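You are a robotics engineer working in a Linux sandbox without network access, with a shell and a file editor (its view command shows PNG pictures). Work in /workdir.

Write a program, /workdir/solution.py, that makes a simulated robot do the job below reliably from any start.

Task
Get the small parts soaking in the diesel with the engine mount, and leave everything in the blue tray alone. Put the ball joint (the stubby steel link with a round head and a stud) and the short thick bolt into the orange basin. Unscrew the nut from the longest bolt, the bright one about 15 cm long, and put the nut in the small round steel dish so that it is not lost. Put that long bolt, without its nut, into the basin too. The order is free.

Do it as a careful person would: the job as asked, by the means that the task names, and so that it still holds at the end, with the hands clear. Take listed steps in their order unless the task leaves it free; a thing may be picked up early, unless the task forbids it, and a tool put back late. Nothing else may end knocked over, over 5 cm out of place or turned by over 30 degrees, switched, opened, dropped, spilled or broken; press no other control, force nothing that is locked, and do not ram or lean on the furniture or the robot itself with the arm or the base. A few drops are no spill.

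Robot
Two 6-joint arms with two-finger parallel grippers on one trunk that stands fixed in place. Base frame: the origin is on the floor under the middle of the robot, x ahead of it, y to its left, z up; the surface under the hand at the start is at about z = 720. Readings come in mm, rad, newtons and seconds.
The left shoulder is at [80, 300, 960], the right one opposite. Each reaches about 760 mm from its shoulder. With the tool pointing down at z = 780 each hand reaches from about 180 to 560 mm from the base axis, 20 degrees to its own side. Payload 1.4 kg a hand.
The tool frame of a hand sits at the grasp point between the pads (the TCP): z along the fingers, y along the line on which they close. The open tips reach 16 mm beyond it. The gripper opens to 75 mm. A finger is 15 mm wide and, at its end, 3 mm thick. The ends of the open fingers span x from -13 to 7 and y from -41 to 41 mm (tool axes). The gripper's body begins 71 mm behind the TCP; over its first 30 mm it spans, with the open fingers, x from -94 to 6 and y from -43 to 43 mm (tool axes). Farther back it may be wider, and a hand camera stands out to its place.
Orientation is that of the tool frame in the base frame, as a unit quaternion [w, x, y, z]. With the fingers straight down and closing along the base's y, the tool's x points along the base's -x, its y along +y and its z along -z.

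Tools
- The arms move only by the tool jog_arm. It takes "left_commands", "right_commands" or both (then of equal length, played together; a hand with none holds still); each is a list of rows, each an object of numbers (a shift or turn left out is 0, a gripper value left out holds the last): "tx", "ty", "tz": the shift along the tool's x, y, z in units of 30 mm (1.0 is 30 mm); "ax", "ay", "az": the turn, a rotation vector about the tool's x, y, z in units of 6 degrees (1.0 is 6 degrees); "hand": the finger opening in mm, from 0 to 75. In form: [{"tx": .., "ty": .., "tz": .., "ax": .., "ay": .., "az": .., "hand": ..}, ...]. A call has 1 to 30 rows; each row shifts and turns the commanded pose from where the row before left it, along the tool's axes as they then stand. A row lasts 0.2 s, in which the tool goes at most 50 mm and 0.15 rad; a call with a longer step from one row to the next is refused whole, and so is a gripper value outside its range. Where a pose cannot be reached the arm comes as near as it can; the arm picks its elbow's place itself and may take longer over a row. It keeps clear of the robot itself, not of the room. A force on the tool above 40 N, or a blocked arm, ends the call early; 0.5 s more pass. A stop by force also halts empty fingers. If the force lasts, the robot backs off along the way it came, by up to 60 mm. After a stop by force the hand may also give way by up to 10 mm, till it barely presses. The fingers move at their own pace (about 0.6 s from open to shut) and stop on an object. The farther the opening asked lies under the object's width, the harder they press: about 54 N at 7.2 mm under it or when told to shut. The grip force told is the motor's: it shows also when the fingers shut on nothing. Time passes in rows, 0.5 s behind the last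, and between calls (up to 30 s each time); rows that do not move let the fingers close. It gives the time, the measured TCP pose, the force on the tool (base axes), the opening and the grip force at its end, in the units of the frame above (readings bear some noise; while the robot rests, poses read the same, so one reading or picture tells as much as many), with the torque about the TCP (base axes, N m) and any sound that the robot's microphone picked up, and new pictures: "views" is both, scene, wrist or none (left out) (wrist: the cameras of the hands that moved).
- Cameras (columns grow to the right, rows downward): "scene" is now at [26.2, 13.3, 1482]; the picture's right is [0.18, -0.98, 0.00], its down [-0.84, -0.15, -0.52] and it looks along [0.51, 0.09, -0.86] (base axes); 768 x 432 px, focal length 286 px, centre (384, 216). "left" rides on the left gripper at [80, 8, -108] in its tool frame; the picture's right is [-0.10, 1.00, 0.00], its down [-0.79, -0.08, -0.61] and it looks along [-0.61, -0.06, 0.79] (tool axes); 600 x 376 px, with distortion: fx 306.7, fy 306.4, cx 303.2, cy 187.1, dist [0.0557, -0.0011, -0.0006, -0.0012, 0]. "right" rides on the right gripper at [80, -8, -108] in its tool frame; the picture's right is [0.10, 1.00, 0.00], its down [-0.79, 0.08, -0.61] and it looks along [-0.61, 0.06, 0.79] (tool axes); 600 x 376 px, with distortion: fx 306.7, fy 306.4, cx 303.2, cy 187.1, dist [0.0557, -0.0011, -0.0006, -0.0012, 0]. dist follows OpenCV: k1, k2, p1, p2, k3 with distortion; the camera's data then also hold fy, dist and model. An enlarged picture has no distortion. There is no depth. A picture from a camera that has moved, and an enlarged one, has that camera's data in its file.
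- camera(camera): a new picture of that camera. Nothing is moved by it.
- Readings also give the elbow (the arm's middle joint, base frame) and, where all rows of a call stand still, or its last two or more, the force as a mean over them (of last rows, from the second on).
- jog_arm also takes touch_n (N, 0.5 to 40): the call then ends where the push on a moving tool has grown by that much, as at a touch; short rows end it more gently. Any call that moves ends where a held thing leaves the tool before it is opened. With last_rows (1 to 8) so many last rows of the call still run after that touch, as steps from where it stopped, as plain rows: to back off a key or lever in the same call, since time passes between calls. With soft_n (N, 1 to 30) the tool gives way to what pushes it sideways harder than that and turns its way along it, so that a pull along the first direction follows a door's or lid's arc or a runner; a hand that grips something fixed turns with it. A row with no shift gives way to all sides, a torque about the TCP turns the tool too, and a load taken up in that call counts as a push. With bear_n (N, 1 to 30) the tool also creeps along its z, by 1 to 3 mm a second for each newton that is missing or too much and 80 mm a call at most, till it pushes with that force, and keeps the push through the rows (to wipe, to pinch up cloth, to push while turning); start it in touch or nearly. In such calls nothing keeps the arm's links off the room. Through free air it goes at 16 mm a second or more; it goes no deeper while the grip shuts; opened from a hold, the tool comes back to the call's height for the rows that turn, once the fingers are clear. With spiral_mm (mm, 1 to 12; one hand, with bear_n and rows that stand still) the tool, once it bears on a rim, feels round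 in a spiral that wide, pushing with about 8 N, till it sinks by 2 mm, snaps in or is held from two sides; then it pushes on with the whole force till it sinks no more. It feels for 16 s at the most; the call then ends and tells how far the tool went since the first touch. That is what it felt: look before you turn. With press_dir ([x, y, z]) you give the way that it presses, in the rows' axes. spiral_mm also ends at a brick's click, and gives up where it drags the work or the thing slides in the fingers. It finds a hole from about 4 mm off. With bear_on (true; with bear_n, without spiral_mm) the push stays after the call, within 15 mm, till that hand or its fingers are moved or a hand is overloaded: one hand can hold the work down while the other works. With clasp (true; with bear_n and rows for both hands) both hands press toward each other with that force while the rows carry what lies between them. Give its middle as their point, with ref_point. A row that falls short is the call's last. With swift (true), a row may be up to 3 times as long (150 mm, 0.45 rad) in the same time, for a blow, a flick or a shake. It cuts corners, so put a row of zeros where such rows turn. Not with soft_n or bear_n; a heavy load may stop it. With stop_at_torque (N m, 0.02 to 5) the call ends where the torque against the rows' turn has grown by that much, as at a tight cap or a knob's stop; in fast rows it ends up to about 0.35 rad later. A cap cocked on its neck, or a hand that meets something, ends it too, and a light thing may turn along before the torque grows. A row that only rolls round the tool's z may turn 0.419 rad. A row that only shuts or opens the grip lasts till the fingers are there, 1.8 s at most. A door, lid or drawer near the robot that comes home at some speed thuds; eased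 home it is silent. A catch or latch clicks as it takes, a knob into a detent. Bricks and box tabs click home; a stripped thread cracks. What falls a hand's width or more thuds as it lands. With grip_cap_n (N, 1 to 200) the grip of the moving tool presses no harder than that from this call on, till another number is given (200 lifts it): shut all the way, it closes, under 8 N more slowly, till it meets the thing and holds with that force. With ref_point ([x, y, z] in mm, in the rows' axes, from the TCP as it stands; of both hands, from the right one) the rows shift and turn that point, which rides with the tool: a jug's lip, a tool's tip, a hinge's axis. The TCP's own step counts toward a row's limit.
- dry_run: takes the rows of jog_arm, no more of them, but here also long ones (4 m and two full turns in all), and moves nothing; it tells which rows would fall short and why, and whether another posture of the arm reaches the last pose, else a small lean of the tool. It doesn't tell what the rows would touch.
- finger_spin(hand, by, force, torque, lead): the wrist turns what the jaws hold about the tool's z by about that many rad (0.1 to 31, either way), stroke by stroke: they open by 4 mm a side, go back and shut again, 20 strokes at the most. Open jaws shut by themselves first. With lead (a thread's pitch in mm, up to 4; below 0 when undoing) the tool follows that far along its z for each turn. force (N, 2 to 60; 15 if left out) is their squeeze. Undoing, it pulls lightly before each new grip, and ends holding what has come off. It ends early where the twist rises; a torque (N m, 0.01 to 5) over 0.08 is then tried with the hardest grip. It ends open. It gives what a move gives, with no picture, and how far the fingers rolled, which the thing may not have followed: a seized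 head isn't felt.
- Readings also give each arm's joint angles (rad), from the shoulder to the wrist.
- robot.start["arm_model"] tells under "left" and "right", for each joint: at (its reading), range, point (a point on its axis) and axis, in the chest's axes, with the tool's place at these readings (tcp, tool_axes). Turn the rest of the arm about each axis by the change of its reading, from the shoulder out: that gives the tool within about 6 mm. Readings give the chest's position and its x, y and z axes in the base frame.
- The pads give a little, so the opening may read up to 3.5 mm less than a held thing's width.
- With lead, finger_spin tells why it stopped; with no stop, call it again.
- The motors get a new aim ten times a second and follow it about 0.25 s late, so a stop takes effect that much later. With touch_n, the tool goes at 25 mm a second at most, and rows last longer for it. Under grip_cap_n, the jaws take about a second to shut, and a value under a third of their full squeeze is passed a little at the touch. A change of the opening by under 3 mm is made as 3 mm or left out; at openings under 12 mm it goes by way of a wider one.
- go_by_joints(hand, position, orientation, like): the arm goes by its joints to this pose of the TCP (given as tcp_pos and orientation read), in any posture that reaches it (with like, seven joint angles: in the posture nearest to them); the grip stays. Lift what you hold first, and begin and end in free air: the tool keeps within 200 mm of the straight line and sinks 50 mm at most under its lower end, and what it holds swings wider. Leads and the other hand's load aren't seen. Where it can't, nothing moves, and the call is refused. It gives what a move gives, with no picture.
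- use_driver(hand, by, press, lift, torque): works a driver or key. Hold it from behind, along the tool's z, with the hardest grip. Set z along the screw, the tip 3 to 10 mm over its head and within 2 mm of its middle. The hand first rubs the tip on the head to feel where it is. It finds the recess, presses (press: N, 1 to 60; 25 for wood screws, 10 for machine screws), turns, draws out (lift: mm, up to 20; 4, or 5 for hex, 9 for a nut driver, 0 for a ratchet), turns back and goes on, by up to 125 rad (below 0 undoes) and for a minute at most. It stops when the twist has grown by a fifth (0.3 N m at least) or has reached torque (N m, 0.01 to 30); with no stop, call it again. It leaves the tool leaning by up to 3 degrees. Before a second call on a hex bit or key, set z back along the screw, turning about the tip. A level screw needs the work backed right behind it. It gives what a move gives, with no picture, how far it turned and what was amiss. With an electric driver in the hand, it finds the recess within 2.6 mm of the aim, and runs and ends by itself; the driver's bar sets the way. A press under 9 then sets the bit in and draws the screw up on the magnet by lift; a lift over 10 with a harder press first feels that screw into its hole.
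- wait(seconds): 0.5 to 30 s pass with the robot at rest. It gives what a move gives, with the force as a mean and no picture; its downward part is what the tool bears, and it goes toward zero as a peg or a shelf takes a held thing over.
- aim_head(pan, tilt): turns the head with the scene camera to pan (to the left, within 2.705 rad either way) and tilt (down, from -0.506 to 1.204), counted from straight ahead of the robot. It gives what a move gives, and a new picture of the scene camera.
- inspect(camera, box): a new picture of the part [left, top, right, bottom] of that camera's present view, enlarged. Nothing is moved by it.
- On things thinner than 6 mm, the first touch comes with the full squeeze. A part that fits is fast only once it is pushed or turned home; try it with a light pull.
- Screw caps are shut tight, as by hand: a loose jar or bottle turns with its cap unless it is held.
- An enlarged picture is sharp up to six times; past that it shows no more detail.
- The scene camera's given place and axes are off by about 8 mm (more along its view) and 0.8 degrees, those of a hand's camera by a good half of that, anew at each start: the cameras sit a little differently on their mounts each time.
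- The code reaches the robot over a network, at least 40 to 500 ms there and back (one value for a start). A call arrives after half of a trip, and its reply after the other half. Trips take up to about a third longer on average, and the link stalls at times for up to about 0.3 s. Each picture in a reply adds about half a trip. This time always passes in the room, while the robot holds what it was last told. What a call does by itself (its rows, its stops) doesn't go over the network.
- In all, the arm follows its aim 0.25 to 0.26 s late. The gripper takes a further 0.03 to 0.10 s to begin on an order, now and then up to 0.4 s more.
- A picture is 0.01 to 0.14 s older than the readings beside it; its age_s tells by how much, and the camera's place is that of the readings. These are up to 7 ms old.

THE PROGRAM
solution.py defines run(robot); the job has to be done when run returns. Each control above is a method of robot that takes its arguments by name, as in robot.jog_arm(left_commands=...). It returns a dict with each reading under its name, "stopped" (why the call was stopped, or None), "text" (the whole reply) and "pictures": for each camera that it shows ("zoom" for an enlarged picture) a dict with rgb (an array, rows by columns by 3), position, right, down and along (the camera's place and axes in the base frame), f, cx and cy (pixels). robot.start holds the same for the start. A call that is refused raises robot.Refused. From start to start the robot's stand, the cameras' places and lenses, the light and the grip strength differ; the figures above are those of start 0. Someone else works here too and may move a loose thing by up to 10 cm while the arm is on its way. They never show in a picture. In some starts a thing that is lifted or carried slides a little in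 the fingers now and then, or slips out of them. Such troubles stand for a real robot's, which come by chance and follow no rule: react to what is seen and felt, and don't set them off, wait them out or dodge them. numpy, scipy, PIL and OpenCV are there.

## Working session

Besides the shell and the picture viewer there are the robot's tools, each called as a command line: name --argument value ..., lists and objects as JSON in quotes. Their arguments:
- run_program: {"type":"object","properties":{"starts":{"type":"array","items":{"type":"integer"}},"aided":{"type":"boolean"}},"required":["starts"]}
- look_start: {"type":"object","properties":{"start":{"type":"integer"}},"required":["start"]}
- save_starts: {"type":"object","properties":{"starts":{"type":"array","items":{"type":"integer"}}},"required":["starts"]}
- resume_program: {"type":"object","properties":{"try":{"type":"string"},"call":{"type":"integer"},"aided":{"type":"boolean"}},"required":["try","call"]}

Start 0 reads:
clock: 0.0
left_tcp_pos: [393.8, 303.2, 890.5]
left_orientation: [-0.006, 0.0, 1.0, 0.003]
left_wrist_force: [-0.9, 1.0, -0.3]
left_wrist_torque: [0.02, -0.03, -0.01]
left_gripper_width: 74.9
left_gripper_force: 0.1
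left_joint angles: [-0.005, 0.461, 0.0, 1.616, 1.077, 1.578, -0.005]
left_elbow: [197.1, 301.0, 1195.8]
right_tcp_pos: [397.4, -300.3, 884.6]
right_orientation: [0.002, -0.002, 1.0, 0.002]
right_wrist_force: [0.5, -0.5, 0.3]
right_wrist_torque: [0.01, -0.01, 0.02]
right_gripper_width: 74.9
right_gripper_force: 0.2
right_joint angles: [-0.002, 0.466, 0.0, 1.63, 1.044, 1.567, -0.005]
right_elbow: [199.0, -300.0, 1196.1]
chest position: [0.1, -0.1, 959.9]
chest axes: [[1.0, 0.0, 0.0], [0.0, 1.0, 0.0], [0.0, 0.0, 1.0]]
head pan, tilt: [0.182, 1.026]
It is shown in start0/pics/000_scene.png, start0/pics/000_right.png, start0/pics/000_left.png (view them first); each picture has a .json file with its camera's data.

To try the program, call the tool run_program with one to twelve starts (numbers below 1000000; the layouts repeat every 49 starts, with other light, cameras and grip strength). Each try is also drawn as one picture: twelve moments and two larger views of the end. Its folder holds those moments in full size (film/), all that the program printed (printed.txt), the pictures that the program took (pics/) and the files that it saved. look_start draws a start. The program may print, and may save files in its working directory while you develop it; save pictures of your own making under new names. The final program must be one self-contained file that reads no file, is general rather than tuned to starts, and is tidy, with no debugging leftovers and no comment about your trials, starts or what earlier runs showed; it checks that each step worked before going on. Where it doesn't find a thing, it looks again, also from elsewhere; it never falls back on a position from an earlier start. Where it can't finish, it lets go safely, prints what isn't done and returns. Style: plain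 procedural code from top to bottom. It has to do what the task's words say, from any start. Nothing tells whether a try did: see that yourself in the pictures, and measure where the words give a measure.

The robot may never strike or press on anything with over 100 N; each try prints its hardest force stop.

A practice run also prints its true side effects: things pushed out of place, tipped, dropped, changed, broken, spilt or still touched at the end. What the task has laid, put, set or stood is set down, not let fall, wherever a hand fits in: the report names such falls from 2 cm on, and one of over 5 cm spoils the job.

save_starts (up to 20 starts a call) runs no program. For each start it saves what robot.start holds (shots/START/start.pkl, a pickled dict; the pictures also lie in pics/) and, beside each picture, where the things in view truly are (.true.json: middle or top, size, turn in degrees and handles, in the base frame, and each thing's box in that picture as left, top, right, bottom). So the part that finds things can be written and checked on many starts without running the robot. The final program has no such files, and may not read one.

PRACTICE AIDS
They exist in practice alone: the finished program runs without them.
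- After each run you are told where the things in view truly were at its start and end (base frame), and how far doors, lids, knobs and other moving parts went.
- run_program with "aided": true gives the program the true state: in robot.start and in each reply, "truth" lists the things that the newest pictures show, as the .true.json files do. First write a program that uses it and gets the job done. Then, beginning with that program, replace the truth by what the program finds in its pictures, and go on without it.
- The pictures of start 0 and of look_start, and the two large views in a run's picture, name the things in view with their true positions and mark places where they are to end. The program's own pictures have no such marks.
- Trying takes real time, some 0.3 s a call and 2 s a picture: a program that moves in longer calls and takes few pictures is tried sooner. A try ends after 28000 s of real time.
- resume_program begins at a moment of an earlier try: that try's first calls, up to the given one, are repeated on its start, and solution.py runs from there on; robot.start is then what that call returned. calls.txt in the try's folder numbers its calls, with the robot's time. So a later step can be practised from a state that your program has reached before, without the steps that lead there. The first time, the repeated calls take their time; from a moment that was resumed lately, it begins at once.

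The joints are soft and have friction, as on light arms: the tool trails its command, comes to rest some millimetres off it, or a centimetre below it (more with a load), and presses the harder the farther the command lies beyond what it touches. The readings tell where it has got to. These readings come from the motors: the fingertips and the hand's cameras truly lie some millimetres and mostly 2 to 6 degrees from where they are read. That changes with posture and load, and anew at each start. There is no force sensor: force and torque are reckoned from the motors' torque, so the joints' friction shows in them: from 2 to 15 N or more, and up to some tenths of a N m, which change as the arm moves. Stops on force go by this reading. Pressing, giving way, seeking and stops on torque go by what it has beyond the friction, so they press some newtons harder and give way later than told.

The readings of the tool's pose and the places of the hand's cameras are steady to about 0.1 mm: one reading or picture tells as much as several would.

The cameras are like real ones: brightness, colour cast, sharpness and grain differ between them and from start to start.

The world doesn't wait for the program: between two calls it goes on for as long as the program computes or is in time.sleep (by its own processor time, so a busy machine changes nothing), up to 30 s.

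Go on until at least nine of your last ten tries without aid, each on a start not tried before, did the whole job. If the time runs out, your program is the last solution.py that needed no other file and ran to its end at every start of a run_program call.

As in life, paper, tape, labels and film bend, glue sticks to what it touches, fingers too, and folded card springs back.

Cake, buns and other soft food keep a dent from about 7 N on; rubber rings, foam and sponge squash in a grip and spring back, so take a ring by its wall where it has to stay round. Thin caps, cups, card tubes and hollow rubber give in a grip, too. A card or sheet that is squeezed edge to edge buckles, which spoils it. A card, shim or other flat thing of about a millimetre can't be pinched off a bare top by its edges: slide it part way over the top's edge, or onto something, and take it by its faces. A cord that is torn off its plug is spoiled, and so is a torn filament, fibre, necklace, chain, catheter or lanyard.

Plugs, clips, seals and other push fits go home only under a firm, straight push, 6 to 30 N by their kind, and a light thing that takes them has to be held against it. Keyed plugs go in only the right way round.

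```bash
cd /workdir; ls -laR . | head -50; cat start0/pics/*.json; nproc; free -g; python3 -c "import cv2, scipy, numpy; print(cv2.__version__, scipy.__version__, numpy.__version__)"; pip list 2>/dev/null
```

```text
.:
total 16
drwxr-xr-x  4 agent agent 4096 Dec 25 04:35 .
drwxr-xr-x 22 root  root  4096 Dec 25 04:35 ..
drwxr-xr-x  2 agent agent 4096 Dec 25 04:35 pics
drwxr-xr-x  3 agent agent 4096 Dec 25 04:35 start0

./pics:
total 8
drwxr-xr-x 2 agent agent 4096 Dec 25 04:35 .
drwxr-xr-x 4 agent agent 4096 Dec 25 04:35 ..

./start0:
total 12
drwxr-xr-x 3 agent agent 4096 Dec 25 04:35 .
drwxr-xr-x 4 agent agent 4096 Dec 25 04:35 ..
drwxr-xr-x 2 agent agent 4096 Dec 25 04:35 pics

./start0/pics:
total 1256
drwxr-xr-x 2 agent agent   4096 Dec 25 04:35 .
drwxr-xr-x 3 agent agent   4096 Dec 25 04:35 ..
-rw-r--r-- 1 agent agent    275 Jan  1  1970 000_left.json
-rw-r--r-- 1 agent agent 339687 Jan  1  1970 000_left.png
-rw-r--r-- 1 agent agent    275 Jan  1  1970 000_right.json
-rw-r--r-- 1 agent agent 290912 Jan  1  1970 000_right.png
-rw-r--r-- 1 agent agent    191 Jan  1  1970 000_scene.json
-rw-r--r-- 1 agent agent 628969 Jan  1  1970 000_scene.png
{"position": [315.9, 309.9, 999.2], "right": [0.098, 0.9952, 0.0058], "down": [0.7945, -0.0817, 0.6018], "along": [0.5993, -0.0544, -0.7987], "f": 306.7, "cx": 303.2, "cy": 187.1, "fy": 306.4, "dist": [0.0557, -0.0011, -0.0006, -0.0012, 0], "model": "radial", "age_s": 0.028}{"position": [318.6, -309.8, 989.6], "right": [-0.101, 0.9949, 0.0037], "down": [0.7856, 0.0774, 0.6139], "along": [0.6104, 0.0649, -0.7894], "f": 306.7, "cx": 303.2, "cy": 187.1, "fy": 306.4, "dist": [0.0557, -0.0011, -0.0006, -0.0012, 0], "model": "radial", "age_s": 0.024}{"position": [26.2, 13.3, 1482.0], "right": [0.18, -0.9837, 0.0], "down": [-0.8416,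 -0.154, -0.5177], "along": [0.5093, 0.0932, -0.8556], "f": 285.5, "cx": 384.0, "cy": 216.0, "age_s": 0.035}2
               total        used        free      shared  buff/cache   available
Mem:               3           0           3           0           0           3
Swap:              0           0           0
4.12.0 1.16.1 2.3.5
```

View /workdir/start0/pics/000_scene.png

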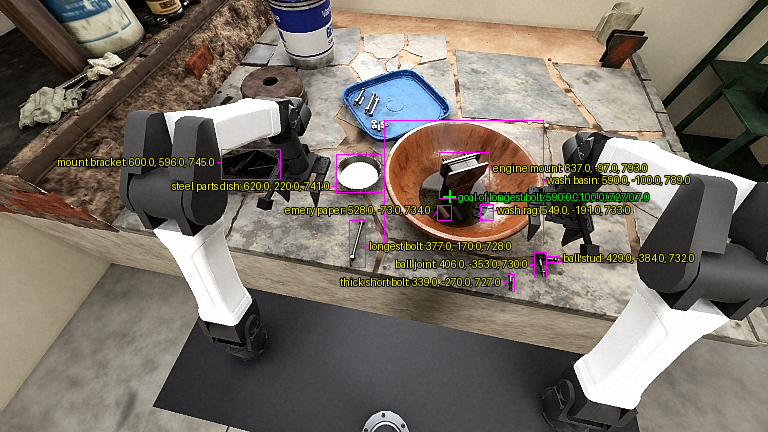

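View /workdir/start0/pics/000_left.png

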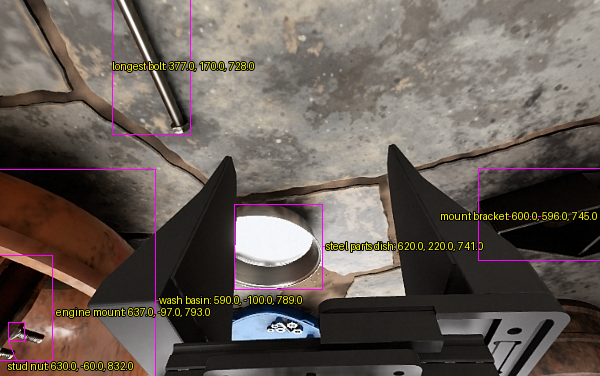

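View /workdir/start0/pics/000_right.png

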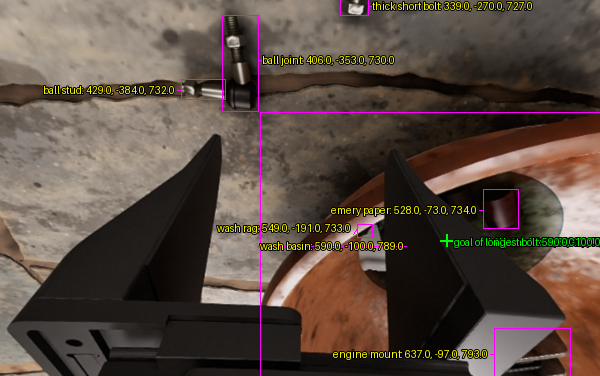

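save_starts --starts '[0,1,2,3,4,5,6,7,8,9,10,11,12,13,14,15,16,17,18,19]'

```text
shots/0: start.pkl, pics/000_scene.true.json, pics/000_right.true.json, pics/000_left.true.json
shots/1: start.pkl, pics/000_scene.true.json, pics/000_right.true.json, pics/000_left.true.json
shots/2: start.pkl, pics/000_scene.true.json, pics/000_right.true.json, pics/000_left.true.json
shots/3: start.pkl, pics/000_scene.true.json, pics/000_right.true.json, pics/000_left.true.json
shots/4: start.pkl, pics/000_scene.true.json, pics/000_right.true.json, pics/000_left.true.json
shots/5: start.pkl, pics/000_scene.true.json, pics/000_right.true.json, pics/000_left.true.json
shots/6: start.pkl, pics/000_scene.true.json, pics/000_right.true.json, pics/000_left.true.json
shots/7: start.pkl, pics/000_scene.true.json, pics/000_right.true.json, pics/000_left.true.json
shots/8: start.pkl, pics/000_scene.true.json, pics/000_right.true.json, pics/000_left.true.json
shots/9: start.pkl, pics/000_scene.true.json, pics/000_right.true.json, pics/000_left.true.json
shots/10: start.pkl, pics/000_scene.true.json, pics/000_right.true.json, pics/000_left.true.json
shots/11: start.pkl, pics/000_scene.true.json, pics/000_right.true.json, pics/000_left.true.json
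shots/12: start.pkl, pics/000_scene.true.json, pics/000_right.true.json, pics/000_left.true.json
shots/13: start.pkl, pics/000_scene.true.json, pics/000_right.true.json, pics/000_left.true.json
shots/14: start.pkl, pics/000_scene.true.json, pics/000_right.true.json, pics/000_left.true.json
shots/15: start.pkl, pics/000_scene.true.json, pics/000_right.true.json, pics/000_left.true.json
shots/16: start.pkl, pics/000_scene.true.json, pics/000_right.true.json, pics/000_left.true.json
shots/17: start.pkl, pics/000_scene.true.json, pics/000_right.true.json, pics/000_left.true.json
shots/18: start.pkl, pics/000_scene.true.json, pics/000_right.true.json, pics/000_left.true.json
shots/19: start.pkl, pics/000_scene.true.json, pics/000_right.true.json, pics/000_left.true.json
```

```bash
cd /workdir; ls shots/0 shots/0/pics; cat shots/0/pics/000_scene.true.json; echo; python3 -c "
import pickle
s=pickle.load(open('shots/0/start.pkl','rb'))
for k,v in s.items():
    if k=='pictures':
        for c,p in v.items(): print(c,{a:(b.shape if hasattr(b,'shape') and b.ndim>1 else b) for a,b in p.items()})
    else: print(k,':',v)
"
```

```text
shots/0:
pics
start.pkl

shots/0/pics:
000_left.json
000_left.png
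000_left.true.json
000_right.json
000_right.png
000_right.true.json
000_scene.json
000_scene.png
000_scene.true.json
{"time_s": 0.0, "things": [{"name": "ball joint", "centre": [406.0, -353.0, 730.0], "size": [28.0, 71.0, 24.0], "yaw": -90.0, "tilt": 5, "foot_top_z": [715.0, 745.0], "box": [534, 252, 546, 277]}, {"name": "wash basin", "centre": [590.0, -100.0, 789.0], "size": [445.0, 445.0, 138.0], "yaw": -90.0, "tilt": 0, "foot_top_z": [720.0, 858.0], "box": [384, 120, 543, 245]}, {"name": "thick short bolt", "centre": [339.0, -270.0, 727.0], "size": [20.0, 17.0, 42.0], "yaw": -90.0, "tilt": 96, "foot_top_z": [716.0, 738.0], "box": [507, 274, 514, 291]}, {"name": "longest bolt", "centre": [377.0, 170.0, 728.0], "size": [20.0, 17.0, 146.0], "yaw": -90.0, "tilt": 90, "foot_top_z": [720.0, 737.0], "box": [349, 220, 365, 267]}, {"name": "ball stud", "centre": [429.0, -384.0, 732.0], "moves": "turns", "axis": [-0.09, 0.0, 1.0], "pivot": [429.0, -350.0, 732.0], "now": -0.0, "shut_open": [0.0, 22.0], "box": [546, 256, 559, 262]}, {"name": "wash rag", "centre": [549.0, -191.0, 733.0], "corners": [[582.0, -220.0, 740.0], [579.0, -161.0, 724.0], [518.0, -160.0, 729.0], [520.0, -219.0, 750.0]], "top_z": 750.0, "own_corners": [[520.0, -219.0, 750.0], [582.0, -220.0, 740.0], [579.0, -161.0, 724.0], [518.0, -160.0, 729.0]], "lies_open": 0.96, "box": [480, 204, 493, 220]}, {"name": "steel parts dish", "centre": [620.0, 220.0, 741.0], "size": [150.0, 146.0, 42.0], "yaw": -90.0, "tilt": 0, "foot_top_z": [720.0, 762.0], "box": [336, 154, 381, 192]}, {"name": "emery paper", "centre": [528.0, -73.0, 734.0], "corners": [[559.0, -70.0, 724.0], [533.0, -43.0, 724.0], [495.0, -76.0, 730.0], [520.0, -102.0, 724.0]], "top_z": 741.0, "own_corners": [[520.0, -102.0, 724.0], [559.0, -70.0, 724.0],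 [533.0, -43.0, 724.0], [495.0, -76.0, 730.0]], "lies_open": 0.83, "box": [437, 205, 451, 220]}, {"name": "engine mount", "centre": [637.0, -97.0, 793.0], "size": [128.0, 138.0, 84.0], "yaw": 120.0, "tilt": 90, "foot_top_z": [724.0, 862.0], "box": [439, 152, 489, 198]}, {"name": "stud nut", "centre": [630.0, -60.0, 832.0], "size": [20.0, 17.0, 8.0], "yaw": 120.0, "tilt": 90, "foot_top_z": [823.0, 840.0]}, {"name": "mount bracket", "centre": [600.0, 596.0, 745.0], "size": [219.0, 93.0, 50.0], "yaw": -90.0, "tilt": 0, "foot_top_z": [720.0, 770.0], "box": [221, 149, 280, 179]}]}
stopped : None
text : clock: 0.0
left_tcp_pos: [393.8, 303.2, 890.5]
left_orientation: [-0.006, 0.0, 1.0, 0.003]
left_wrist_force: [-0.9, 1.0, -0.3]
left_wrist_torque: [0.02, -0.03, -0.01]
left_gripper_width: 74.9
left_gripper_force: 0.1
left_joint angles: [-0.005, 0.461, 0.0, 1.616, 1.077, 1.578, -0.005]
left_elbow: [197.1, 301.0, 1195.8]
right_tcp_pos: [397.4, -300.3, 884.6]
right_orientation: [0.002, -0.002, 1.0, 0.002]
right_wrist_force: [0.5, -0.5, 0.3]
right_wrist_torque: [0.01, -0.01, 0.02]
right_gripper_width: 74.9
right_gripper_force: 0.2
right_joint angles: [-0.002, 0.466, 0.0, 1.63, 1.044, 1.567, -0.005]
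right_elbow: [199.0, -300.0, 1196.1]
chest position: [0.1, -0.1, 959.9]
chest axes: [[1.0, 0.0, 0.0], [0.0, 1.0, 0.0], [0.0, 0.0, 1.0]]
head pan, tilt: [0.182, 1.026]
clock : 0.0
left_tcp_pos : [393.8, 303.2, 890.5]
left_orientation : [-0.006, 0.0, 1.0, 0.003]
left_wrist_force : [-0.9, 1.0, -0.3]
left_wrist_torque : [0.02, -0.03, -0.01]
left_gripper_width : 74.9
left_gripper_force : 0.1
left_joint angles : [-0.005, 0.461, 0.0, 1.616, 1.077, 1.578, -0.005]
left_elbow : [197.1, 301.0, 1195.8]
right_tcp_pos : [397.4, -300.3, 884.6]
right_orientation : [0.002, -0.002, 1.0, 0.002]
right_wrist_force : [0.5, -0.5, 0.3]
right_wrist_torque : [0.01, -0.01, 0.02]
right_gripper_width : 74.9
right_gripper_force : 0.2
right_joint angles : [-0.002, 0.466, 0.0, 1.63, 1.044, 1.567, -0.005]
right_elbow : [199.0, -300.0, 1196.1]
chest position : [0.1, -0.1, 959.9]
chest axes : [[1.0, 0.0, 0.0], [0.0, 1.0, 0.0], [0.0, 0.0, 1.0]]
head pan, tilt : [0.182, 1.026]
scene {'position': array([  26.2,   13.3, 1482. ]), 'right': array([ 0.18  , -0.9837,  0.    ]), 'down': array([-0.8416, -0.154 , -0.5177]), 'along': array([ 0.5093,  0.0932, -0.8556]), 'f': 285.5, 'cx': 384.0, 'cy': 216.0, 'age_s': 0.035, 'rgb': (432, 768, 3)}
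right {'position': array([ 318.6, -309.8,  989.6]), 'right': array([-0.101 ,  0.9949,  0.0037]), 'down': array([0.7856, 0.0774, 0.6139]), 'along': array([ 0.6104,  0.0649, -0.7894]), 'f': 306.7, 'cx': 303.2, 'cy': 187.1, 'fy': 306.4, 'dist': array([ 0.0557, -0.0011, -0.0006, -0.0012,  0.    ]), 'model': 'radial', 'age_s': 0.024, 'rgb': (376, 600, 3)}
left {'position': array([315.9, 309.9, 999.2]), 'right': array([0.098 , 0.9952, 0.0058]), 'down': array([ 0.7945, -0.0817,  0.6018]), 'along': array([ 0.5993, -0.0544, -0.7987]), 'f': 306.7, 'cx': 303.2, 'cy': 187.1, 'fy': 306.4, 'dist': array([ 0.0557, -0.0011, -0.0006, -0.0012,  0.    ]), 'model': 'radial', 'age_s': 0.028, 'rgb': (376, 600, 3)}
arm_model : {'left': {'at': [-0.00524, 0.46112, 0.0, 1.61548, 1.07669, 1.5776, -0.00559], 'range': [[-2.58309, 3.01942], [-1.53589, 2.05949], [0.0, 0.0], [0.03491, 3.05433], [-1.53589, 1.53589], [0.03491, 3.10669], [-2.05949, 2.05949]], 'point': [[60.0, 300.0, -40.9], [80.0, 300.1, 0.0], [80.0, 300.1, 0.0], [197.5, 300.7, 236.4], [440.9, 302.0, 170.2], [479.5, 302.2, 95.8], [439.6, 302.2, 60.9]], 'axis': [[0.0, 0.0, -1.0], [-0.0053, 1.0, 0.0], [0.0, 0.0, 0.0], [-0.0053, 1.0, 0.0], [-0.0053, 1.0, 0.0], [0.9999, 0.0053, -0.0117], [0.0118, -0.0067, 0.9999]], 'slides': [False, False, False, False, False, False, False], 'tcp': [394.0, 303.1, -69.5], 'tool_axes': [[-0.9999, 0.0004, 0.0118], [0.0005, 1.0, 0.0067], [-0.0118, 0.0067, -0.9999]]}, 'right': {'at': [-0.00192, 0.46635, 0.0, 1.62926, 1.04336, 1.56731, -0.00541], 'range': [[-2.58309, 3.01942], [-1.53589, 2.05949], [0.0, 0.0], [0.03491, 3.05433], [-1.53589, 1.53589], [0.03491, 3.10669], [-2.05949, 2.05949]], 'point': [[60.0, -300.0, -40.9], [80.0, -300.0, 0.0], [80.0, -300.0, 0.0], [198.7, -300.2, 235.8], [440.8, -300.7, 165.0], [480.5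, -300.8, 91.1], [441.1, -300.6, 55.7]], 'axis': [[0.0, 0.0, 1.0], [0.0019, 1.0, 0.0], [0.0, 0.0, 0.0], [0.0019, 1.0, 0.0], [0.0019, 1.0, 0.0], [-1.0, 0.0019, -0.0026], [0.0026, 0.0036, -1.0]], 'slides': [False, False, False, False, False, False, False], 'tcp': [397.4, -300.3, -75.4], 'tool_axes': [[-1.0, -0.0036, -0.0026], [-0.0036, 1.0, 0.0036], [0.0026, 0.0036, -1.0]]}}
```

save_starts --starts '[20,21,22,23,24,25,26,27,28,29,30,31,32,33,34,35,36,37,38,39]'

```text
shots/20: start.pkl, pics/000_scene.true.json, pics/000_right.true.json, pics/000_left.true.json
shots/21: start.pkl, pics/000_scene.true.json, pics/000_right.true.json, pics/000_left.true.json
shots/22: start.pkl, pics/000_scene.true.json, pics/000_right.true.json, pics/000_left.true.json
shots/23: start.pkl, pics/000_scene.true.json, pics/000_right.true.json, pics/000_left.true.json
shots/24: start.pkl, pics/000_scene.true.json, pics/000_right.true.json, pics/000_left.true.json
shots/25: start.pkl, pics/000_scene.true.json, pics/000_right.true.json, pics/000_left.true.json
shots/26: start.pkl, pics/000_scene.true.json, pics/000_right.true.json, pics/000_left.true.json
shots/27: start.pkl, pics/000_scene.true.json, pics/000_right.true.json, pics/000_left.true.json
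shots/28: start.pkl, pics/000_scene.true.json, pics/000_right.true.json, pics/000_left.true.json
shots/29: start.pkl, pics/000_scene.true.json, pics/000_right.true.json, pics/000_left.true.json
shots/30: start.pkl, pics/000_scene.true.json, pics/000_right.true.json, pics/000_left.true.json
shots/31: start.pkl, pics/000_scene.true.json, pics/000_right.true.json, pics/000_left.true.json
shots/32: start.pkl, pics/000_scene.true.json, pics/000_right.true.json, pics/000_left.true.json
shots/33: start.pkl, pics/000_scene.true.json, pics/000_right.true.json, pics/000_left.true.json
shots/34: start.pkl, pics/000_scene.true.json, pics/000_right.true.json, pics/000_left.true.json
shots/35: start.pkl, pics/000_scene.true.json, pics/000_right.true.json, pics/000_left.true.json
shots/36: start.pkl, pics/000_scene.true.json, pics/000_right.true.json, pics/000_left.true.json
shots/37: start.pkl, pics/000_scene.true.json, pics/000_right.true.json, pics/000_left.true.json
shots/38: start.pkl, pics/000_scene.true.json, pics/000_right.true.json, pics/000_left.true.json
shots/39: start.pkl, pics/000_scene.true.json, pics/000_right.true.json, pics/000_left.true.json
```

save_starts --starts '[40,41,42,43,44,45,46,47,48,49,50,51,52,53,54,55,56,57,58,59]'

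```text
shots/40: start.pkl, pics/000_scene.true.json, pics/000_right.true.json, pics/000_left.true.json
shots/41: start.pkl, pics/000_scene.true.json, pics/000_right.true.json, pics/000_left.true.json
shots/42: start.pkl, pics/000_scene.true.json, pics/000_right.true.json, pics/000_left.true.json
shots/43: start.pkl, pics/000_scene.true.json, pics/000_right.true.json, pics/000_left.true.json
shots/44: start.pkl, pics/000_scene.true.json, pics/000_right.true.json, pics/000_left.true.json
shots/45: start.pkl, pics/000_scene.true.json, pics/000_right.true.json, pics/000_left.true.json
shots/46: start.pkl, pics/000_scene.true.json, pics/000_right.true.json, pics/000_left.true.json
shots/47: start.pkl, pics/000_scene.true.json, pics/000_right.true.json, pics/000_left.true.json
shots/48: start.pkl, pics/000_scene.true.json, pics/000_right.true.json, pics/000_left.true.json
shots/49: start.pkl, pics/000_scene.true.json, pics/000_right.true.json, pics/000_left.true.json
shots/50: start.pkl, pics/000_scene.true.json, pics/000_right.true.json, pics/000_left.true.json
shots/51: start.pkl, pics/000_scene.true.json, pics/000_right.true.json, pics/000_left.true.json
shots/52: start.pkl, pics/000_scene.true.json, pics/000_right.true.json, pics/000_left.true.json
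shots/53: start.pkl, pics/000_scene.true.json, pics/000_right.true.json, pics/000_left.true.json
shots/54: start.pkl, pics/000_scene.true.json, pics/000_right.true.json, pics/000_left.true.json
shots/55: start.pkl, pics/000_scene.true.json, pics/000_right.true.json, pics/000_left.true.json
shots/56: start.pkl, pics/000_scene.true.json, pics/000_right.true.json, pics/000_left.true.json
shots/57: start.pkl, pics/000_scene.true.json, pics/000_right.true.json, pics/000_left.true.json
shots/58: start.pkl, pics/000_scene.true.json, pics/000_right.true.json, pics/000_left.true.json
shots/59: start.pkl, pics/000_scene.true.json, pics/000_right.true.json, pics/000_left.true.json
```

```bash
cd /workdir; mkdir -p dev; cat > dev/tab.py <<'E'
import json,pickle,sys
for s in range(60):
    try: d={}
    except: pass
    for c in ('left','right','scene'):
        for t in json.load(open(f'shots/{s}/pics/000_{c}.true.json'))['things']: d[t['name']]=t
    st=pickle.load(open(f'shots/{s}/start.pkl','rb'))
    o=f'{s:2d} '
    for n in ('wash basin','steel parts dish','longest bolt','thick short bolt','ball joint','engine mount'):
        t=d.get(n)
        o+= (f"{n[:5]} {t['centre'][0]:4.0f},{t['centre'][1]:4.0f},{t['centre'][2]:4.0f} y{t['yaw']:4.0f} | " if t else f'{n[:5]} none |')
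    print(o, st['head pan, tilt'])
names=set()
for s in range(60):
    for c in ('left','right','scene'):
        for t in json.load(open(f'shots/{s}/pics/000_{c}.true.json'))['things']: names.add((t['name'],tuple(t.get('size',[]))))
for n in sorted(names): print(n)
E
python3 dev/tab.py
```

```text
 0 wash   590,-100, 789 y -90 | steel  620, 220, 741 y -90 | longe  377, 170, 728 y -90 | thick  339,-270, 727 y -90 | ball   406,-353, 730 y -90 | engin  637, -97, 793 y 120 |  [0.182, 1.026]
 1 wash   640,   0, 789 y -90 | steel  670, 320, 741 y -90 | longe  427, 270, 728 y -90 | thick  389,-170, 727 y -90 | ball   456,-253, 730 y -90 | engin  687,   3, 793 y 120 |  [-0.155, 0.946]
 2 wash   590, -50, 789 y -90 | steel  620, 270, 741 y -90 | longe  377, 220, 728 y -90 | thick  339,-220, 727 y -90 | ball   406,-303, 730 y -90 | engin  637, -47, 793 y 120 |  [0.035, 0.972]
 3 wash   690, -50, 789 y -90 | steel  720, 270, 741 y -90 | longe  477, 220, 728 y -90 | thick  439,-220, 727 y -90 | ball   506,-303, 730 y -90 | engin  737, -47, 793 y 120 |  [-0.091, 0.798]
 4 wash   640,-100, 789 y -90 | steel  670, 220, 741 y -90 | longe  427, 170, 728 y -90 | thick  389,-270, 727 y -90 | ball   456,-353, 730 y -90 | engin  687, -97, 793 y 120 |  [0.099, 1.033]
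 5 wash   640, -50, 789 y -90 | steel  670, 270, 741 y -90 | longe  427, 220, 728 y -90 | thick  389,-220, 727 y -90 | ball   456,-303, 730 y -90 | engin  687, -47, 793 y 120 |  [-0.171, 1.103]
 6 wash   590,-100, 789 y -90 | steel  620, 220, 741 y -90 | longe  377, 170, 728 y -90 | thick  339,-270, 727 y -90 | ball   406,-353, 730 y -90 | engin  637, -97, 793 y 120 |  [-0.405, 1.14]
 7 wash   640,   0, 789 y -90 | steel  670, 320, 741 y -90 | longe  427, 270, 728 y -90 | thick  389,-170, 727 y -90 | ball   456,-253, 730 y -90 | engin  687,   3, 793 y 120 |  [0.237, 0.846]
 8 wash   590, -50, 789 y -90 | steel  620, 270, 741 y -90 | longe  377, 220, 728 y -90 | thick  339,-220, 727 y -90 | ball   406,-303, 730 y -90 | engin  637, -47, 793 y 120 |  [-0.101, 0.897]
 9 wash   690, -50, 789 y -90 | steel  720, 270, 741 y -90 | longe  477, 220, 728 y -90 | thick  439,-220, 727 y -90 | ball   506,-303, 730 y -90 | engin  737, -47, 793 y 120 |  [-0.082, 0.894]
10 wash   640,-100, 789 y -90 | steel  670, 220, 741 y -90 | longe  427, 170, 728 y -90 | thick  389,-270, 727 y -90 | ball   456,-353, 730 y -90 | engin  687, -97, 793 y 120 |  [0.009, 1.066]
11 wash   640, -50, 789 y -90 | steel  670, 270, 741 y -90 | longe  427, 220, 728 y -90 | thick  389,-220, 727 y -90 | ball   456,-303, 730 y -90 | engin  687, -47, 793 y 120 |  [-0.188, 1.011]
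12 wash   590,-100, 789 y -90 | steel  620, 220, 741 y -90 | longe  377, 170, 728 y -90 | thick  339,-270, 727 y -90 | ball   406,-353, 730 y -90 | engin  637, -97, 793 y 120 |  [-0.496, 0.96]
13 wash   640,   0, 789 y -90 | steel  670, 320, 741 y -90 | longe  427, 270, 728 y -90 | thick  389,-170, 727 y -90 | ball   456,-253, 730 y -90 | engin  687,   3, 793 y 120 |  [-0.127, 0.867]
14 wash   590, -50, 789 y -90 | steel  620, 270, 741 y -90 | longe  377, 220, 728 y -90 | thick  339,-220, 727 y -90 | ball   406,-303, 730 y -90 | engin  637, -47, 793 y 120 |  [0.14, 1.105]
15 wash   690, -50, 789 y -90 | steel  720, 270, 741 y -90 | longe  477, 220, 728 y -90 | thick  439,-220, 727 y -90 | ball   506,-303, 730 y -90 | engin  737, -47, 793 y 120 |  [0.106, 0.916]
16 wash   640,-100, 789 y -90 | steel  670, 220, 741 y -90 | longe  427, 170, 728 y -90 | thick  389,-270, 727 y -90 | ball   456,-353, 730 y -90 | engin  687, -97, 793 y 120 |  [-0.396, 0.873]
17 wash   640, -50, 789 y -90 | steel  670, 270, 741 y -90 | longe  427, 220, 728 y -90 | thick  389,-220, 727 y -90 | ball   456,-303, 730 y -90 | engin  687, -47, 793 y 120 |  [-0.127, 1.084]
18 wash   590,-100, 789 y -90 | steel  620, 220, 741 y -90 | longe  377, 170, 728 y -90 | thick  339,-270, 727 y -90 | ball   406,-353, 730 y -90 | engin  637, -97, 793 y 120 |  [-0.391, 0.944]
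19 wash   640,   0, 789 y -90 | steel  670, 320, 741 y -90 | longe  427, 270, 728 y -90 | thick  389,-170, 727 y -90 | ball   456,-253, 730 y -90 | engin  687,   3, 793 y 120 |  [0.155, 0.85]
20 wash   590, -50, 789 y -90 | steel  620, 270, 741 y -90 | longe  377, 220, 728 y -90 | thick  339,-220, 727 y -90 | ball   406,-303, 730 y -90 | engin  637, -47, 793 y 120 |  [0.117, 1.038]
21 wash   690, -50, 789 y -90 | steel  720, 270, 741 y -90 | longe  477, 220, 728 y -90 | thick  439,-220, 727 y -90 | ball   506,-303, 730 y -90 | engin  737, -47, 793 y 120 |  [0.204, 1.031]
22 wash   640,-100, 789 y -90 | steel  670, 220, 741 y -90 | longe  427, 170, 728 y -90 | thick  389,-270, 727 y -90 | ball   456,-353, 730 y -90 | engin  687, -97, 793 y 120 |  [0.162, 1.098]
23 wash   640, -50, 789 y -90 | steel  670, 270, 741 y -90 | longe  427, 220, 728 y -90 | thick  389,-220, 727 y -90 | ball   456,-303, 730 y -90 | engin  687, -47, 793 y 120 |  [0.126, 1.023]
24 wash   590,-100, 789 y -90 | steel  620, 220, 741 y -90 | longe  377, 170, 728 y -90 | thick  339,-270, 727 y -90 | ball   406,-353, 730 y -90 | engin  637, -97, 793 y 120 |  [-0.307, 0.972]
25 wash   640,   0, 789 y -90 | steel  670, 320, 741 y -90 | longe  427, 270, 728 y -90 | thick  389,-170, 727 y -90 | ball   456,-253, 730 y -90 | engin  687,   3, 793 y 120 |  [0.199, 0.874]
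26 wash   590, -50, 789 y -90 | steel  620, 270, 741 y -90 | longe  377, 220, 728 y -90 | thick  339,-220, 727 y -90 | ball   406,-303, 730 y -90 | engin  637, -47, 793 y 120 |  [0.25, 1.114]
27 wash   690, -50, 789 y -90 | steel  720, 270, 741 y -90 | longe  477, 220, 728 y -90 | thick  439,-220, 727 y -90 | ball   506,-303, 730 y -90 | engin  737, -47, 793 y 120 |  [-0.347, 1.019]
28 wash   640,-100, 789 y -90 | steel  670, 220, 741 y -90 | longe  427, 170, 728 y -90 | thick  389,-270, 727 y -90 | ball   456,-353, 730 y -90 | engin  687, -97, 793 y 120 |  [-0.524, 1.066]
29 wash   640, -50, 789 y -90 | steel  670, 270, 741 y -90 | longe  427, 220, 728 y -90 | thick  389,-220, 727 y -90 | ball   456,-303, 730 y -90 | engin  687, -47, 793 y 120 |  [-0.445, 1.143]
30 wash   640,   0, 789 y -90 | steel  670, 320, 741 y -90 | longe  427, 270, 728 y -90 | thick  389,-170, 727 y -90 | ball   456,-253, 730 y -90 | engin  687,   3, 793 y 120 |  [-0.302, 0.895]
31 wash   590, -50, 789 y -90 | steel  620, 270, 741 y -90 | longe  377, 220, 728 y -90 | thick  339,-220, 727 y -90 | ball   406,-303, 730 y -90 | engin  637, -47, 793 y 120 |  [0.25, 0.955]
32 wash   690, -50, 789 y -90 | steel  720, 270, 741 y -90 | longe  477, 220, 728 y -90 | thick  439,-220, 727 y -90 | ball   506,-303, 730 y -90 | engin  737, -47, 793 y 120 |  [-0.262, 1.068]
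33 wash   640,-100, 789 y -90 | steel  670, 220, 741 y -90 | longe  427, 170, 728 y -90 | thick  389,-270, 727 y -90 | ball   456,-353, 730 y -90 | engin  687, -97, 793 y 120 |  [-0.504, 0.922]
34 wash   640, -50, 789 y -90 | steel  670, 270, 741 y -90 | longe  427, 220, 728 y -90 | thick  389,-220, 727 y -90 | ball   456,-303, 730 y -90 | engin  687, -47, 793 y 120 |  [0.162, 0.974]
35 wash   690, -50, 789 y -90 | steel  720, 270, 741 y -90 | longe  477, 220, 728 y -90 | thick  439,-220, 727 y -90 | ball   506,-303, 730 y -90 | engin  737, -47, 793 y 120 |  [0.127, 0.787]
36 wash   640,-100, 789 y -90 | steel  670, 220, 741 y -90 | longe  427, 170, 728 y -90 | thick  389,-270, 727 y -90 | ball   456,-353, 730 y -90 | engin  687, -97, 793 y 120 |  [-0.232, 0.913]
37 wash   640, -50, 789 y -90 | steel  670, 270, 741 y -90 | longe  427, 220, 728 y -90 | thick  389,-220, 727 y -90 | ball   456,-303, 730 y -90 | engin  687, -47, 793 y 120 |  [-0.33, 1.072]
38 wash   640,-100, 789 y -90 | steel  670, 220, 741 y -90 | longe  427, 170, 728 y -90 | thick  389,-270, 727 y -90 | ball   456,-353, 730 y -90 | engin  687, -97, 793 y 120 |  [-0.548, 0.92]
39 wash   640, -50, 789 y -90 | steel  670, 270, 741 y -90 | longe  427, 220, 728 y -90 | thick  389,-220, 727 y -90 | ball   456,-303, 730 y -90 | engin  687, -47, 793 y 120 |  [-0.209, 0.922]
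40 wash   640,-100, 789 y -90 | steel  670, 220, 741 y -90 | longe  427, 170, 728 y -90 | thick  389,-270, 727 y -90 | ball   456,-353, 730 y -90 | engin  687, -97, 793 y 120 |  [-0.527, 0.93]
41 wash   640, -50, 789 y -90 | steel  670, 270, 741 y -90 | longe  427, 220, 728 y -90 | thick  389,-220, 727 y -90 | ball   456,-303, 730 y -90 | engin  687, -47, 793 y 120 |  [0.166, 0.806]
42 wash   640,-100, 789 y -90 | steel  670, 220, 741 y -90 | longe  427, 170, 728 y -90 | thick  389,-270, 727 y -90 | ball   456,-353, 730 y -90 | engin  687, -97, 793 y 120 |  [-0.541, 1.07]
43 wash   640, -50, 789 y -90 | steel  670, 270, 741 y -90 | longe  427, 220, 728 y -90 | thick  389,-220, 727 y -90 | ball   456,-303, 730 y -90 | engin  687, -47, 793 y 120 |  [-0.358, 0.991]
44 wash   640, -50, 789 y -90 | steel  670, 270, 741 y -90 | longe  427, 220, 728 y -90 | thick  389,-220, 727 y -90 | ball   456,-303, 730 y -90 | engin  687, -47, 793 y 120 |  [-0.265, 0.857]
45 wash   640, -50, 789 y -90 | steel  670, 270, 741 y -90 | longe  427, 220, 728 y -90 | thick  389,-220, 727 y -90 | ball   456,-303, 730 y -90 | engin  687, -47, 793 y 120 |  [0.173, 1.044]
46 wash   640, -50, 789 y -90 | steel  670, 270, 741 y -90 | longe  427, 220, 728 y -90 | thick  389,-220, 727 y -90 | ball   456,-303, 730 y -90 | engin  687, -47, 793 y 120 |  [-0.098, 0.862]
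47 wash   640, -50, 789 y -90 | steel  670, 270, 741 y -90 | longe  427, 220, 728 y -90 | thick  389,-220, 727 y -90 | ball   456,-303, 730 y -90 | engin  687, -47, 793 y 120 |  [0.255, 0.866]
48 wash   640, -50, 789 y -90 | steel  670, 270, 741 y -90 | longe  427, 220, 728 y -90 | thick  389,-220, 727 y -90 | ball   456,-303, 730 y -90 | engin  687, -47, 793 y 120 |  [0.089, 1.019]
49 wash   590,-100, 789 y -90 | steel  620, 220, 741 y -90 | longe  377, 170, 728 y -90 | thick  339,-270, 727 y -90 | ball   406,-353, 730 y -90 | engin  637, -97, 793 y 120 |  [-0.182, 1.098]
50 wash   640,   0, 789 y -90 | steel  670, 320, 741 y -90 | longe  427, 270, 728 y -90 | thick  389,-170, 727 y -90 | ball   456,-253, 730 y -90 | engin  687,   3, 793 y 120 |  [-0.038, 0.841]
51 wash   590, -50, 789 y -90 | steel  620, 270, 741 y -90 | longe  377, 220, 728 y -90 | thick  339,-220, 727 y -90 | ball   406,-303, 730 y -90 | engin  637, -47, 793 y 120 |  [-0.257, 1.061]
52 wash   690, -50, 789 y -90 | steel  720, 270, 741 y -90 | longe  477, 220, 728 y -90 | thick  439,-220, 727 y -90 | ball   506,-303, 730 y -90 | engin  737, -47, 793 y 120 |  [-0.414, 1.042]
53 wash   640,-100, 789 y -90 | steel  670, 220, 741 y -90 | longe  427, 170, 728 y -90 | thick  389,-270, 727 y -90 | ball   456,-353, 730 y -90 | engin  687, -97, 793 y 120 |  [-0.023, 0.86]
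54 wash   640, -50, 789 y -90 | steel  670, 270, 741 y -90 | longe  427, 220, 728 y -90 | thick  389,-220, 727 y -90 | ball   456,-303, 730 y -90 | engin  687, -47, 793 y 120 |  [-0.243, 1.065]
55 wash   590,-100, 789 y -90 | steel  620, 220, 741 y -90 | longe  377, 170, 728 y -90 | thick  339,-270, 727 y -90 | ball   406,-353, 730 y -90 | engin  637, -97, 793 y 120 |  [-0.323, 1.127]
56 wash   640,   0, 789 y -90 | steel  670, 320, 741 y -90 | longe  427, 270, 728 y -90 | thick  389,-170, 727 y -90 | ball   456,-253, 730 y -90 | engin  687,   3, 793 y 120 |  [-0.155, 1.108]
57 wash   590, -50, 789 y -90 | steel  620, 270, 741 y -90 | longe  377, 220, 728 y -90 | thick  339,-220, 727 y -90 | ball   406,-303, 730 y -90 | engin  637, -47, 793 y 120 |  [-0.077, 0.934]
58 wash   690, -50, 789 y -90 | steel  720, 270, 741 y -90 | longe  477, 220, 728 y -90 | thick  439,-220, 727 y -90 | ball   506,-303, 730 y -90 | engin  737, -47, 793 y 120 |  [0.031, 1.03]
59 wash   640,-100, 789 y -90 | steel  670, 220, 741 y -90 | longe  427, 170, 728 y -90 | thick  389,-270, 727 y -90 | ball   456,-353, 730 y -90 | engin  687, -97, 793 y 120 |  [-0.211, 0.922]
('ball joint', (28.0, 71.0, 24.0))
('ball stud', ())
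('bolt nut', (20.0, 17.0, 8.0))
('emery paper', ())
('engine mount', (128.0, 138.0, 84.0))
('longest bolt', (20.0, 17.0, 146.0))
('mount bracket', (219.0, 93.0, 50.0))
('steel parts dish', (150.0, 146.0, 42.0))
('stud nut', (20.0, 17.0, 8.0))
('thick short bolt', (20.0, 17.0, 42.0))
('wash basin', (445.0, 445.0, 138.0))
('wash rag', ())
```

```bash
cd /workdir; cat > dev/mont.py <<'E'
import sys,cv2,numpy as np
def mont(files,cols,out,scale=1.0):
    ims=[cv2.imread(f) if isinstance(f,str) else f for f in files]
    h=max(i.shape[0] for i in ims); w=max(i.shape[1] for i in ims)
    rows=(len(ims)+cols-1)//cols
    M=np.zeros((rows*h,cols*w,3),np.uint8)
    for k,i in enumerate(ims):
        M[k//cols*h:k//cols*h+i.shape[0],k%cols*w:k%cols*w+i.shape[1]]=i
    if scale!=1: M=cv2.resize(M,None,fx=scale,fy=scale,interpolation=cv2.INTER_AREA if scale<1 else cv2.INTER_CUBIC)
    cv2.imwrite(out,M)
if __name__=='__main__':
    mont(sys.argv[4:],int(sys.argv[2]),sys.argv[1],float(sys.argv[3]))
E
python3 dev/mont.py /tmp/m.png 2 1 shots/{1,2,3,4,5,6}/pics/000_scene.png
grep -l "bolt nut" shots/*/pics/*.true.json | head -3; python3 - <<'E'
import json,glob
for f in sorted(glob.glob('/workdir/shots/[0-5]/pics/*.true.json')):
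    for t in json.load(open(f))['things']:
        if t['name'] in('bolt nut',): print(f,t)
E
cat > solution.py <<'E'
import numpy as np
def run(robot):
    r=robot.aim_head(pan=0.0,tilt=1.0)
    print(r['text'])
    p=r['pictures']['scene']
    def px(P):
        d=np.array(P)-p['position']
        z=d@p['along']
        return p['cx']+p['f']*(d@p['right'])/z,p['cy']+p['f']*(d@p['down'])/z
    T={t['name']:t for t in r['truth']}
    print(r['truth'])
    for n,w in (('longest bolt',50),('thick short bolt',40),('ball joint',40),('wash basin',110),('steel parts dish',50)):
        u,v=px(T[n]['centre'])
        z=robot.inspect(camera='scene',box=[int(u-w),int(v-w*.75),int(u+w),int(v+w*.75)])
        print({k:(v if k!='rgb' else v.shape) for k,v in z['pictures']['zoom'].items()})
    z=robot.inspect(camera='left',box=[80,0,280,150])
    print(z['text'])
    print({k:(v if k!='rgb' else v.shape) for k,v in z['pictures']['zoom'].items()})
    z=robot.inspect(camera='right',box=[160,0,400,130])
E
```

```text
shots/1/pics/000_left.true.json
shots/1/pics/000_right.true.json
shots/1/pics/000_scene.true.json
/workdir/shots/1/pics/000_left.true.json {'name': 'bolt nut', 'centre': [378.0, 270.0, 728.0], 'size': [20.0, 17.0, 8.0], 'yaw': -90.0, 'tilt': 90, 'foot_top_z': [720.0, 737.0], 'box': [255, 35, 280, 54]}
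/workdir/shots/1/pics/000_right.true.json {'name': 'bolt nut', 'centre': [378.0, 270.0, 728.0], 'size': [20.0, 17.0, 8.0], 'yaw': -90.0, 'tilt': 90, 'foot_top_z': [720.0, 737.0]}
/workdir/shots/1/pics/000_scene.true.json {'name': 'bolt nut', 'centre': [378.0, 270.0, 728.0], 'size': [20.0, 17.0, 8.0], 'yaw': -90.0, 'tilt': 90, 'foot_top_z': [720.0, 737.0], 'box': [238, 306, 247, 311]}
/workdir/shots/3/pics/000_left.true.json {'name': 'bolt nut', 'centre': [428.0, 220.0, 728.0], 'size': [20.0, 17.0, 8.0], 'yaw': -90.0, 'tilt': 90, 'foot_top_z': [720.0, 737.0], 'box': [192, 84, 217, 102]}
/workdir/shots/3/pics/000_right.true.json {'name': 'bolt nut', 'centre': [428.0, 220.0, 728.0], 'size': [20.0, 17.0, 8.0], 'yaw': -90.0, 'tilt': 90, 'foot_top_z': [720.0, 737.0]}
/workdir/shots/3/pics/000_scene.true.json {'name': 'bolt nut', 'centre': [428.0, 220.0, 728.0], 'size': [20.0, 17.0, 8.0], 'yaw': -90.0, 'tilt': 90, 'foot_top_z': [720.0, 737.0]}
/workdir/shots/4/pics/000_left.true.json {'name': 'bolt nut', 'centre': [378.0, 170.0, 728.0], 'size': [20.0, 17.0, 8.0], 'yaw': -90.0, 'tilt': 90, 'foot_top_z': [720.0, 737.0], 'box': [133, 38, 161, 55]}
/workdir/shots/4/pics/000_right.true.json {'name': 'bolt nut', 'centre': [378.0, 170.0, 728.0], 'size': [20.0, 17.0, 8.0], 'yaw': -90.0, 'tilt': 90, 'foot_top_z': [720.0, 737.0]}
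/workdir/shots/4/pics/000_scene.true.json {'name': 'bolt nut', 'centre': [378.0, 170.0, 728.0], 'size': [20.0, 17.0, 8.0], 'yaw': -90.0, 'tilt': 90, 'foot_top_z': [720.0, 737.0]}
/workdir/shots/5/pics/000_left.true.json {'name': 'bolt nut', 'centre': [378.0, 220.0, 728.0], 'size': [20.0, 17.0, 8.0], 'yaw': -90.0, 'tilt': 90, 'foot_top_z': [720.0, 737.0], 'box': [188, 56, 213, 73]}
/workdir/shots/5/pics/000_right.true.json {'name': 'bolt nut', 'centre': [378.0, 220.0, 728.0], 'size': [20.0, 17.0, 8.0], 'yaw': -90.0, 'tilt': 90, 'foot_top_z': [720.0, 737.0]}
/workdir/shots/5/pics/000_scene.true.json {'name': 'bolt nut', 'centre': [378.0, 220.0, 728.0], 'size': [20.0, 17.0, 8.0], 'yaw': -90.0, 'tilt': 90, 'foot_top_z': [720.0, 737.0]}
```

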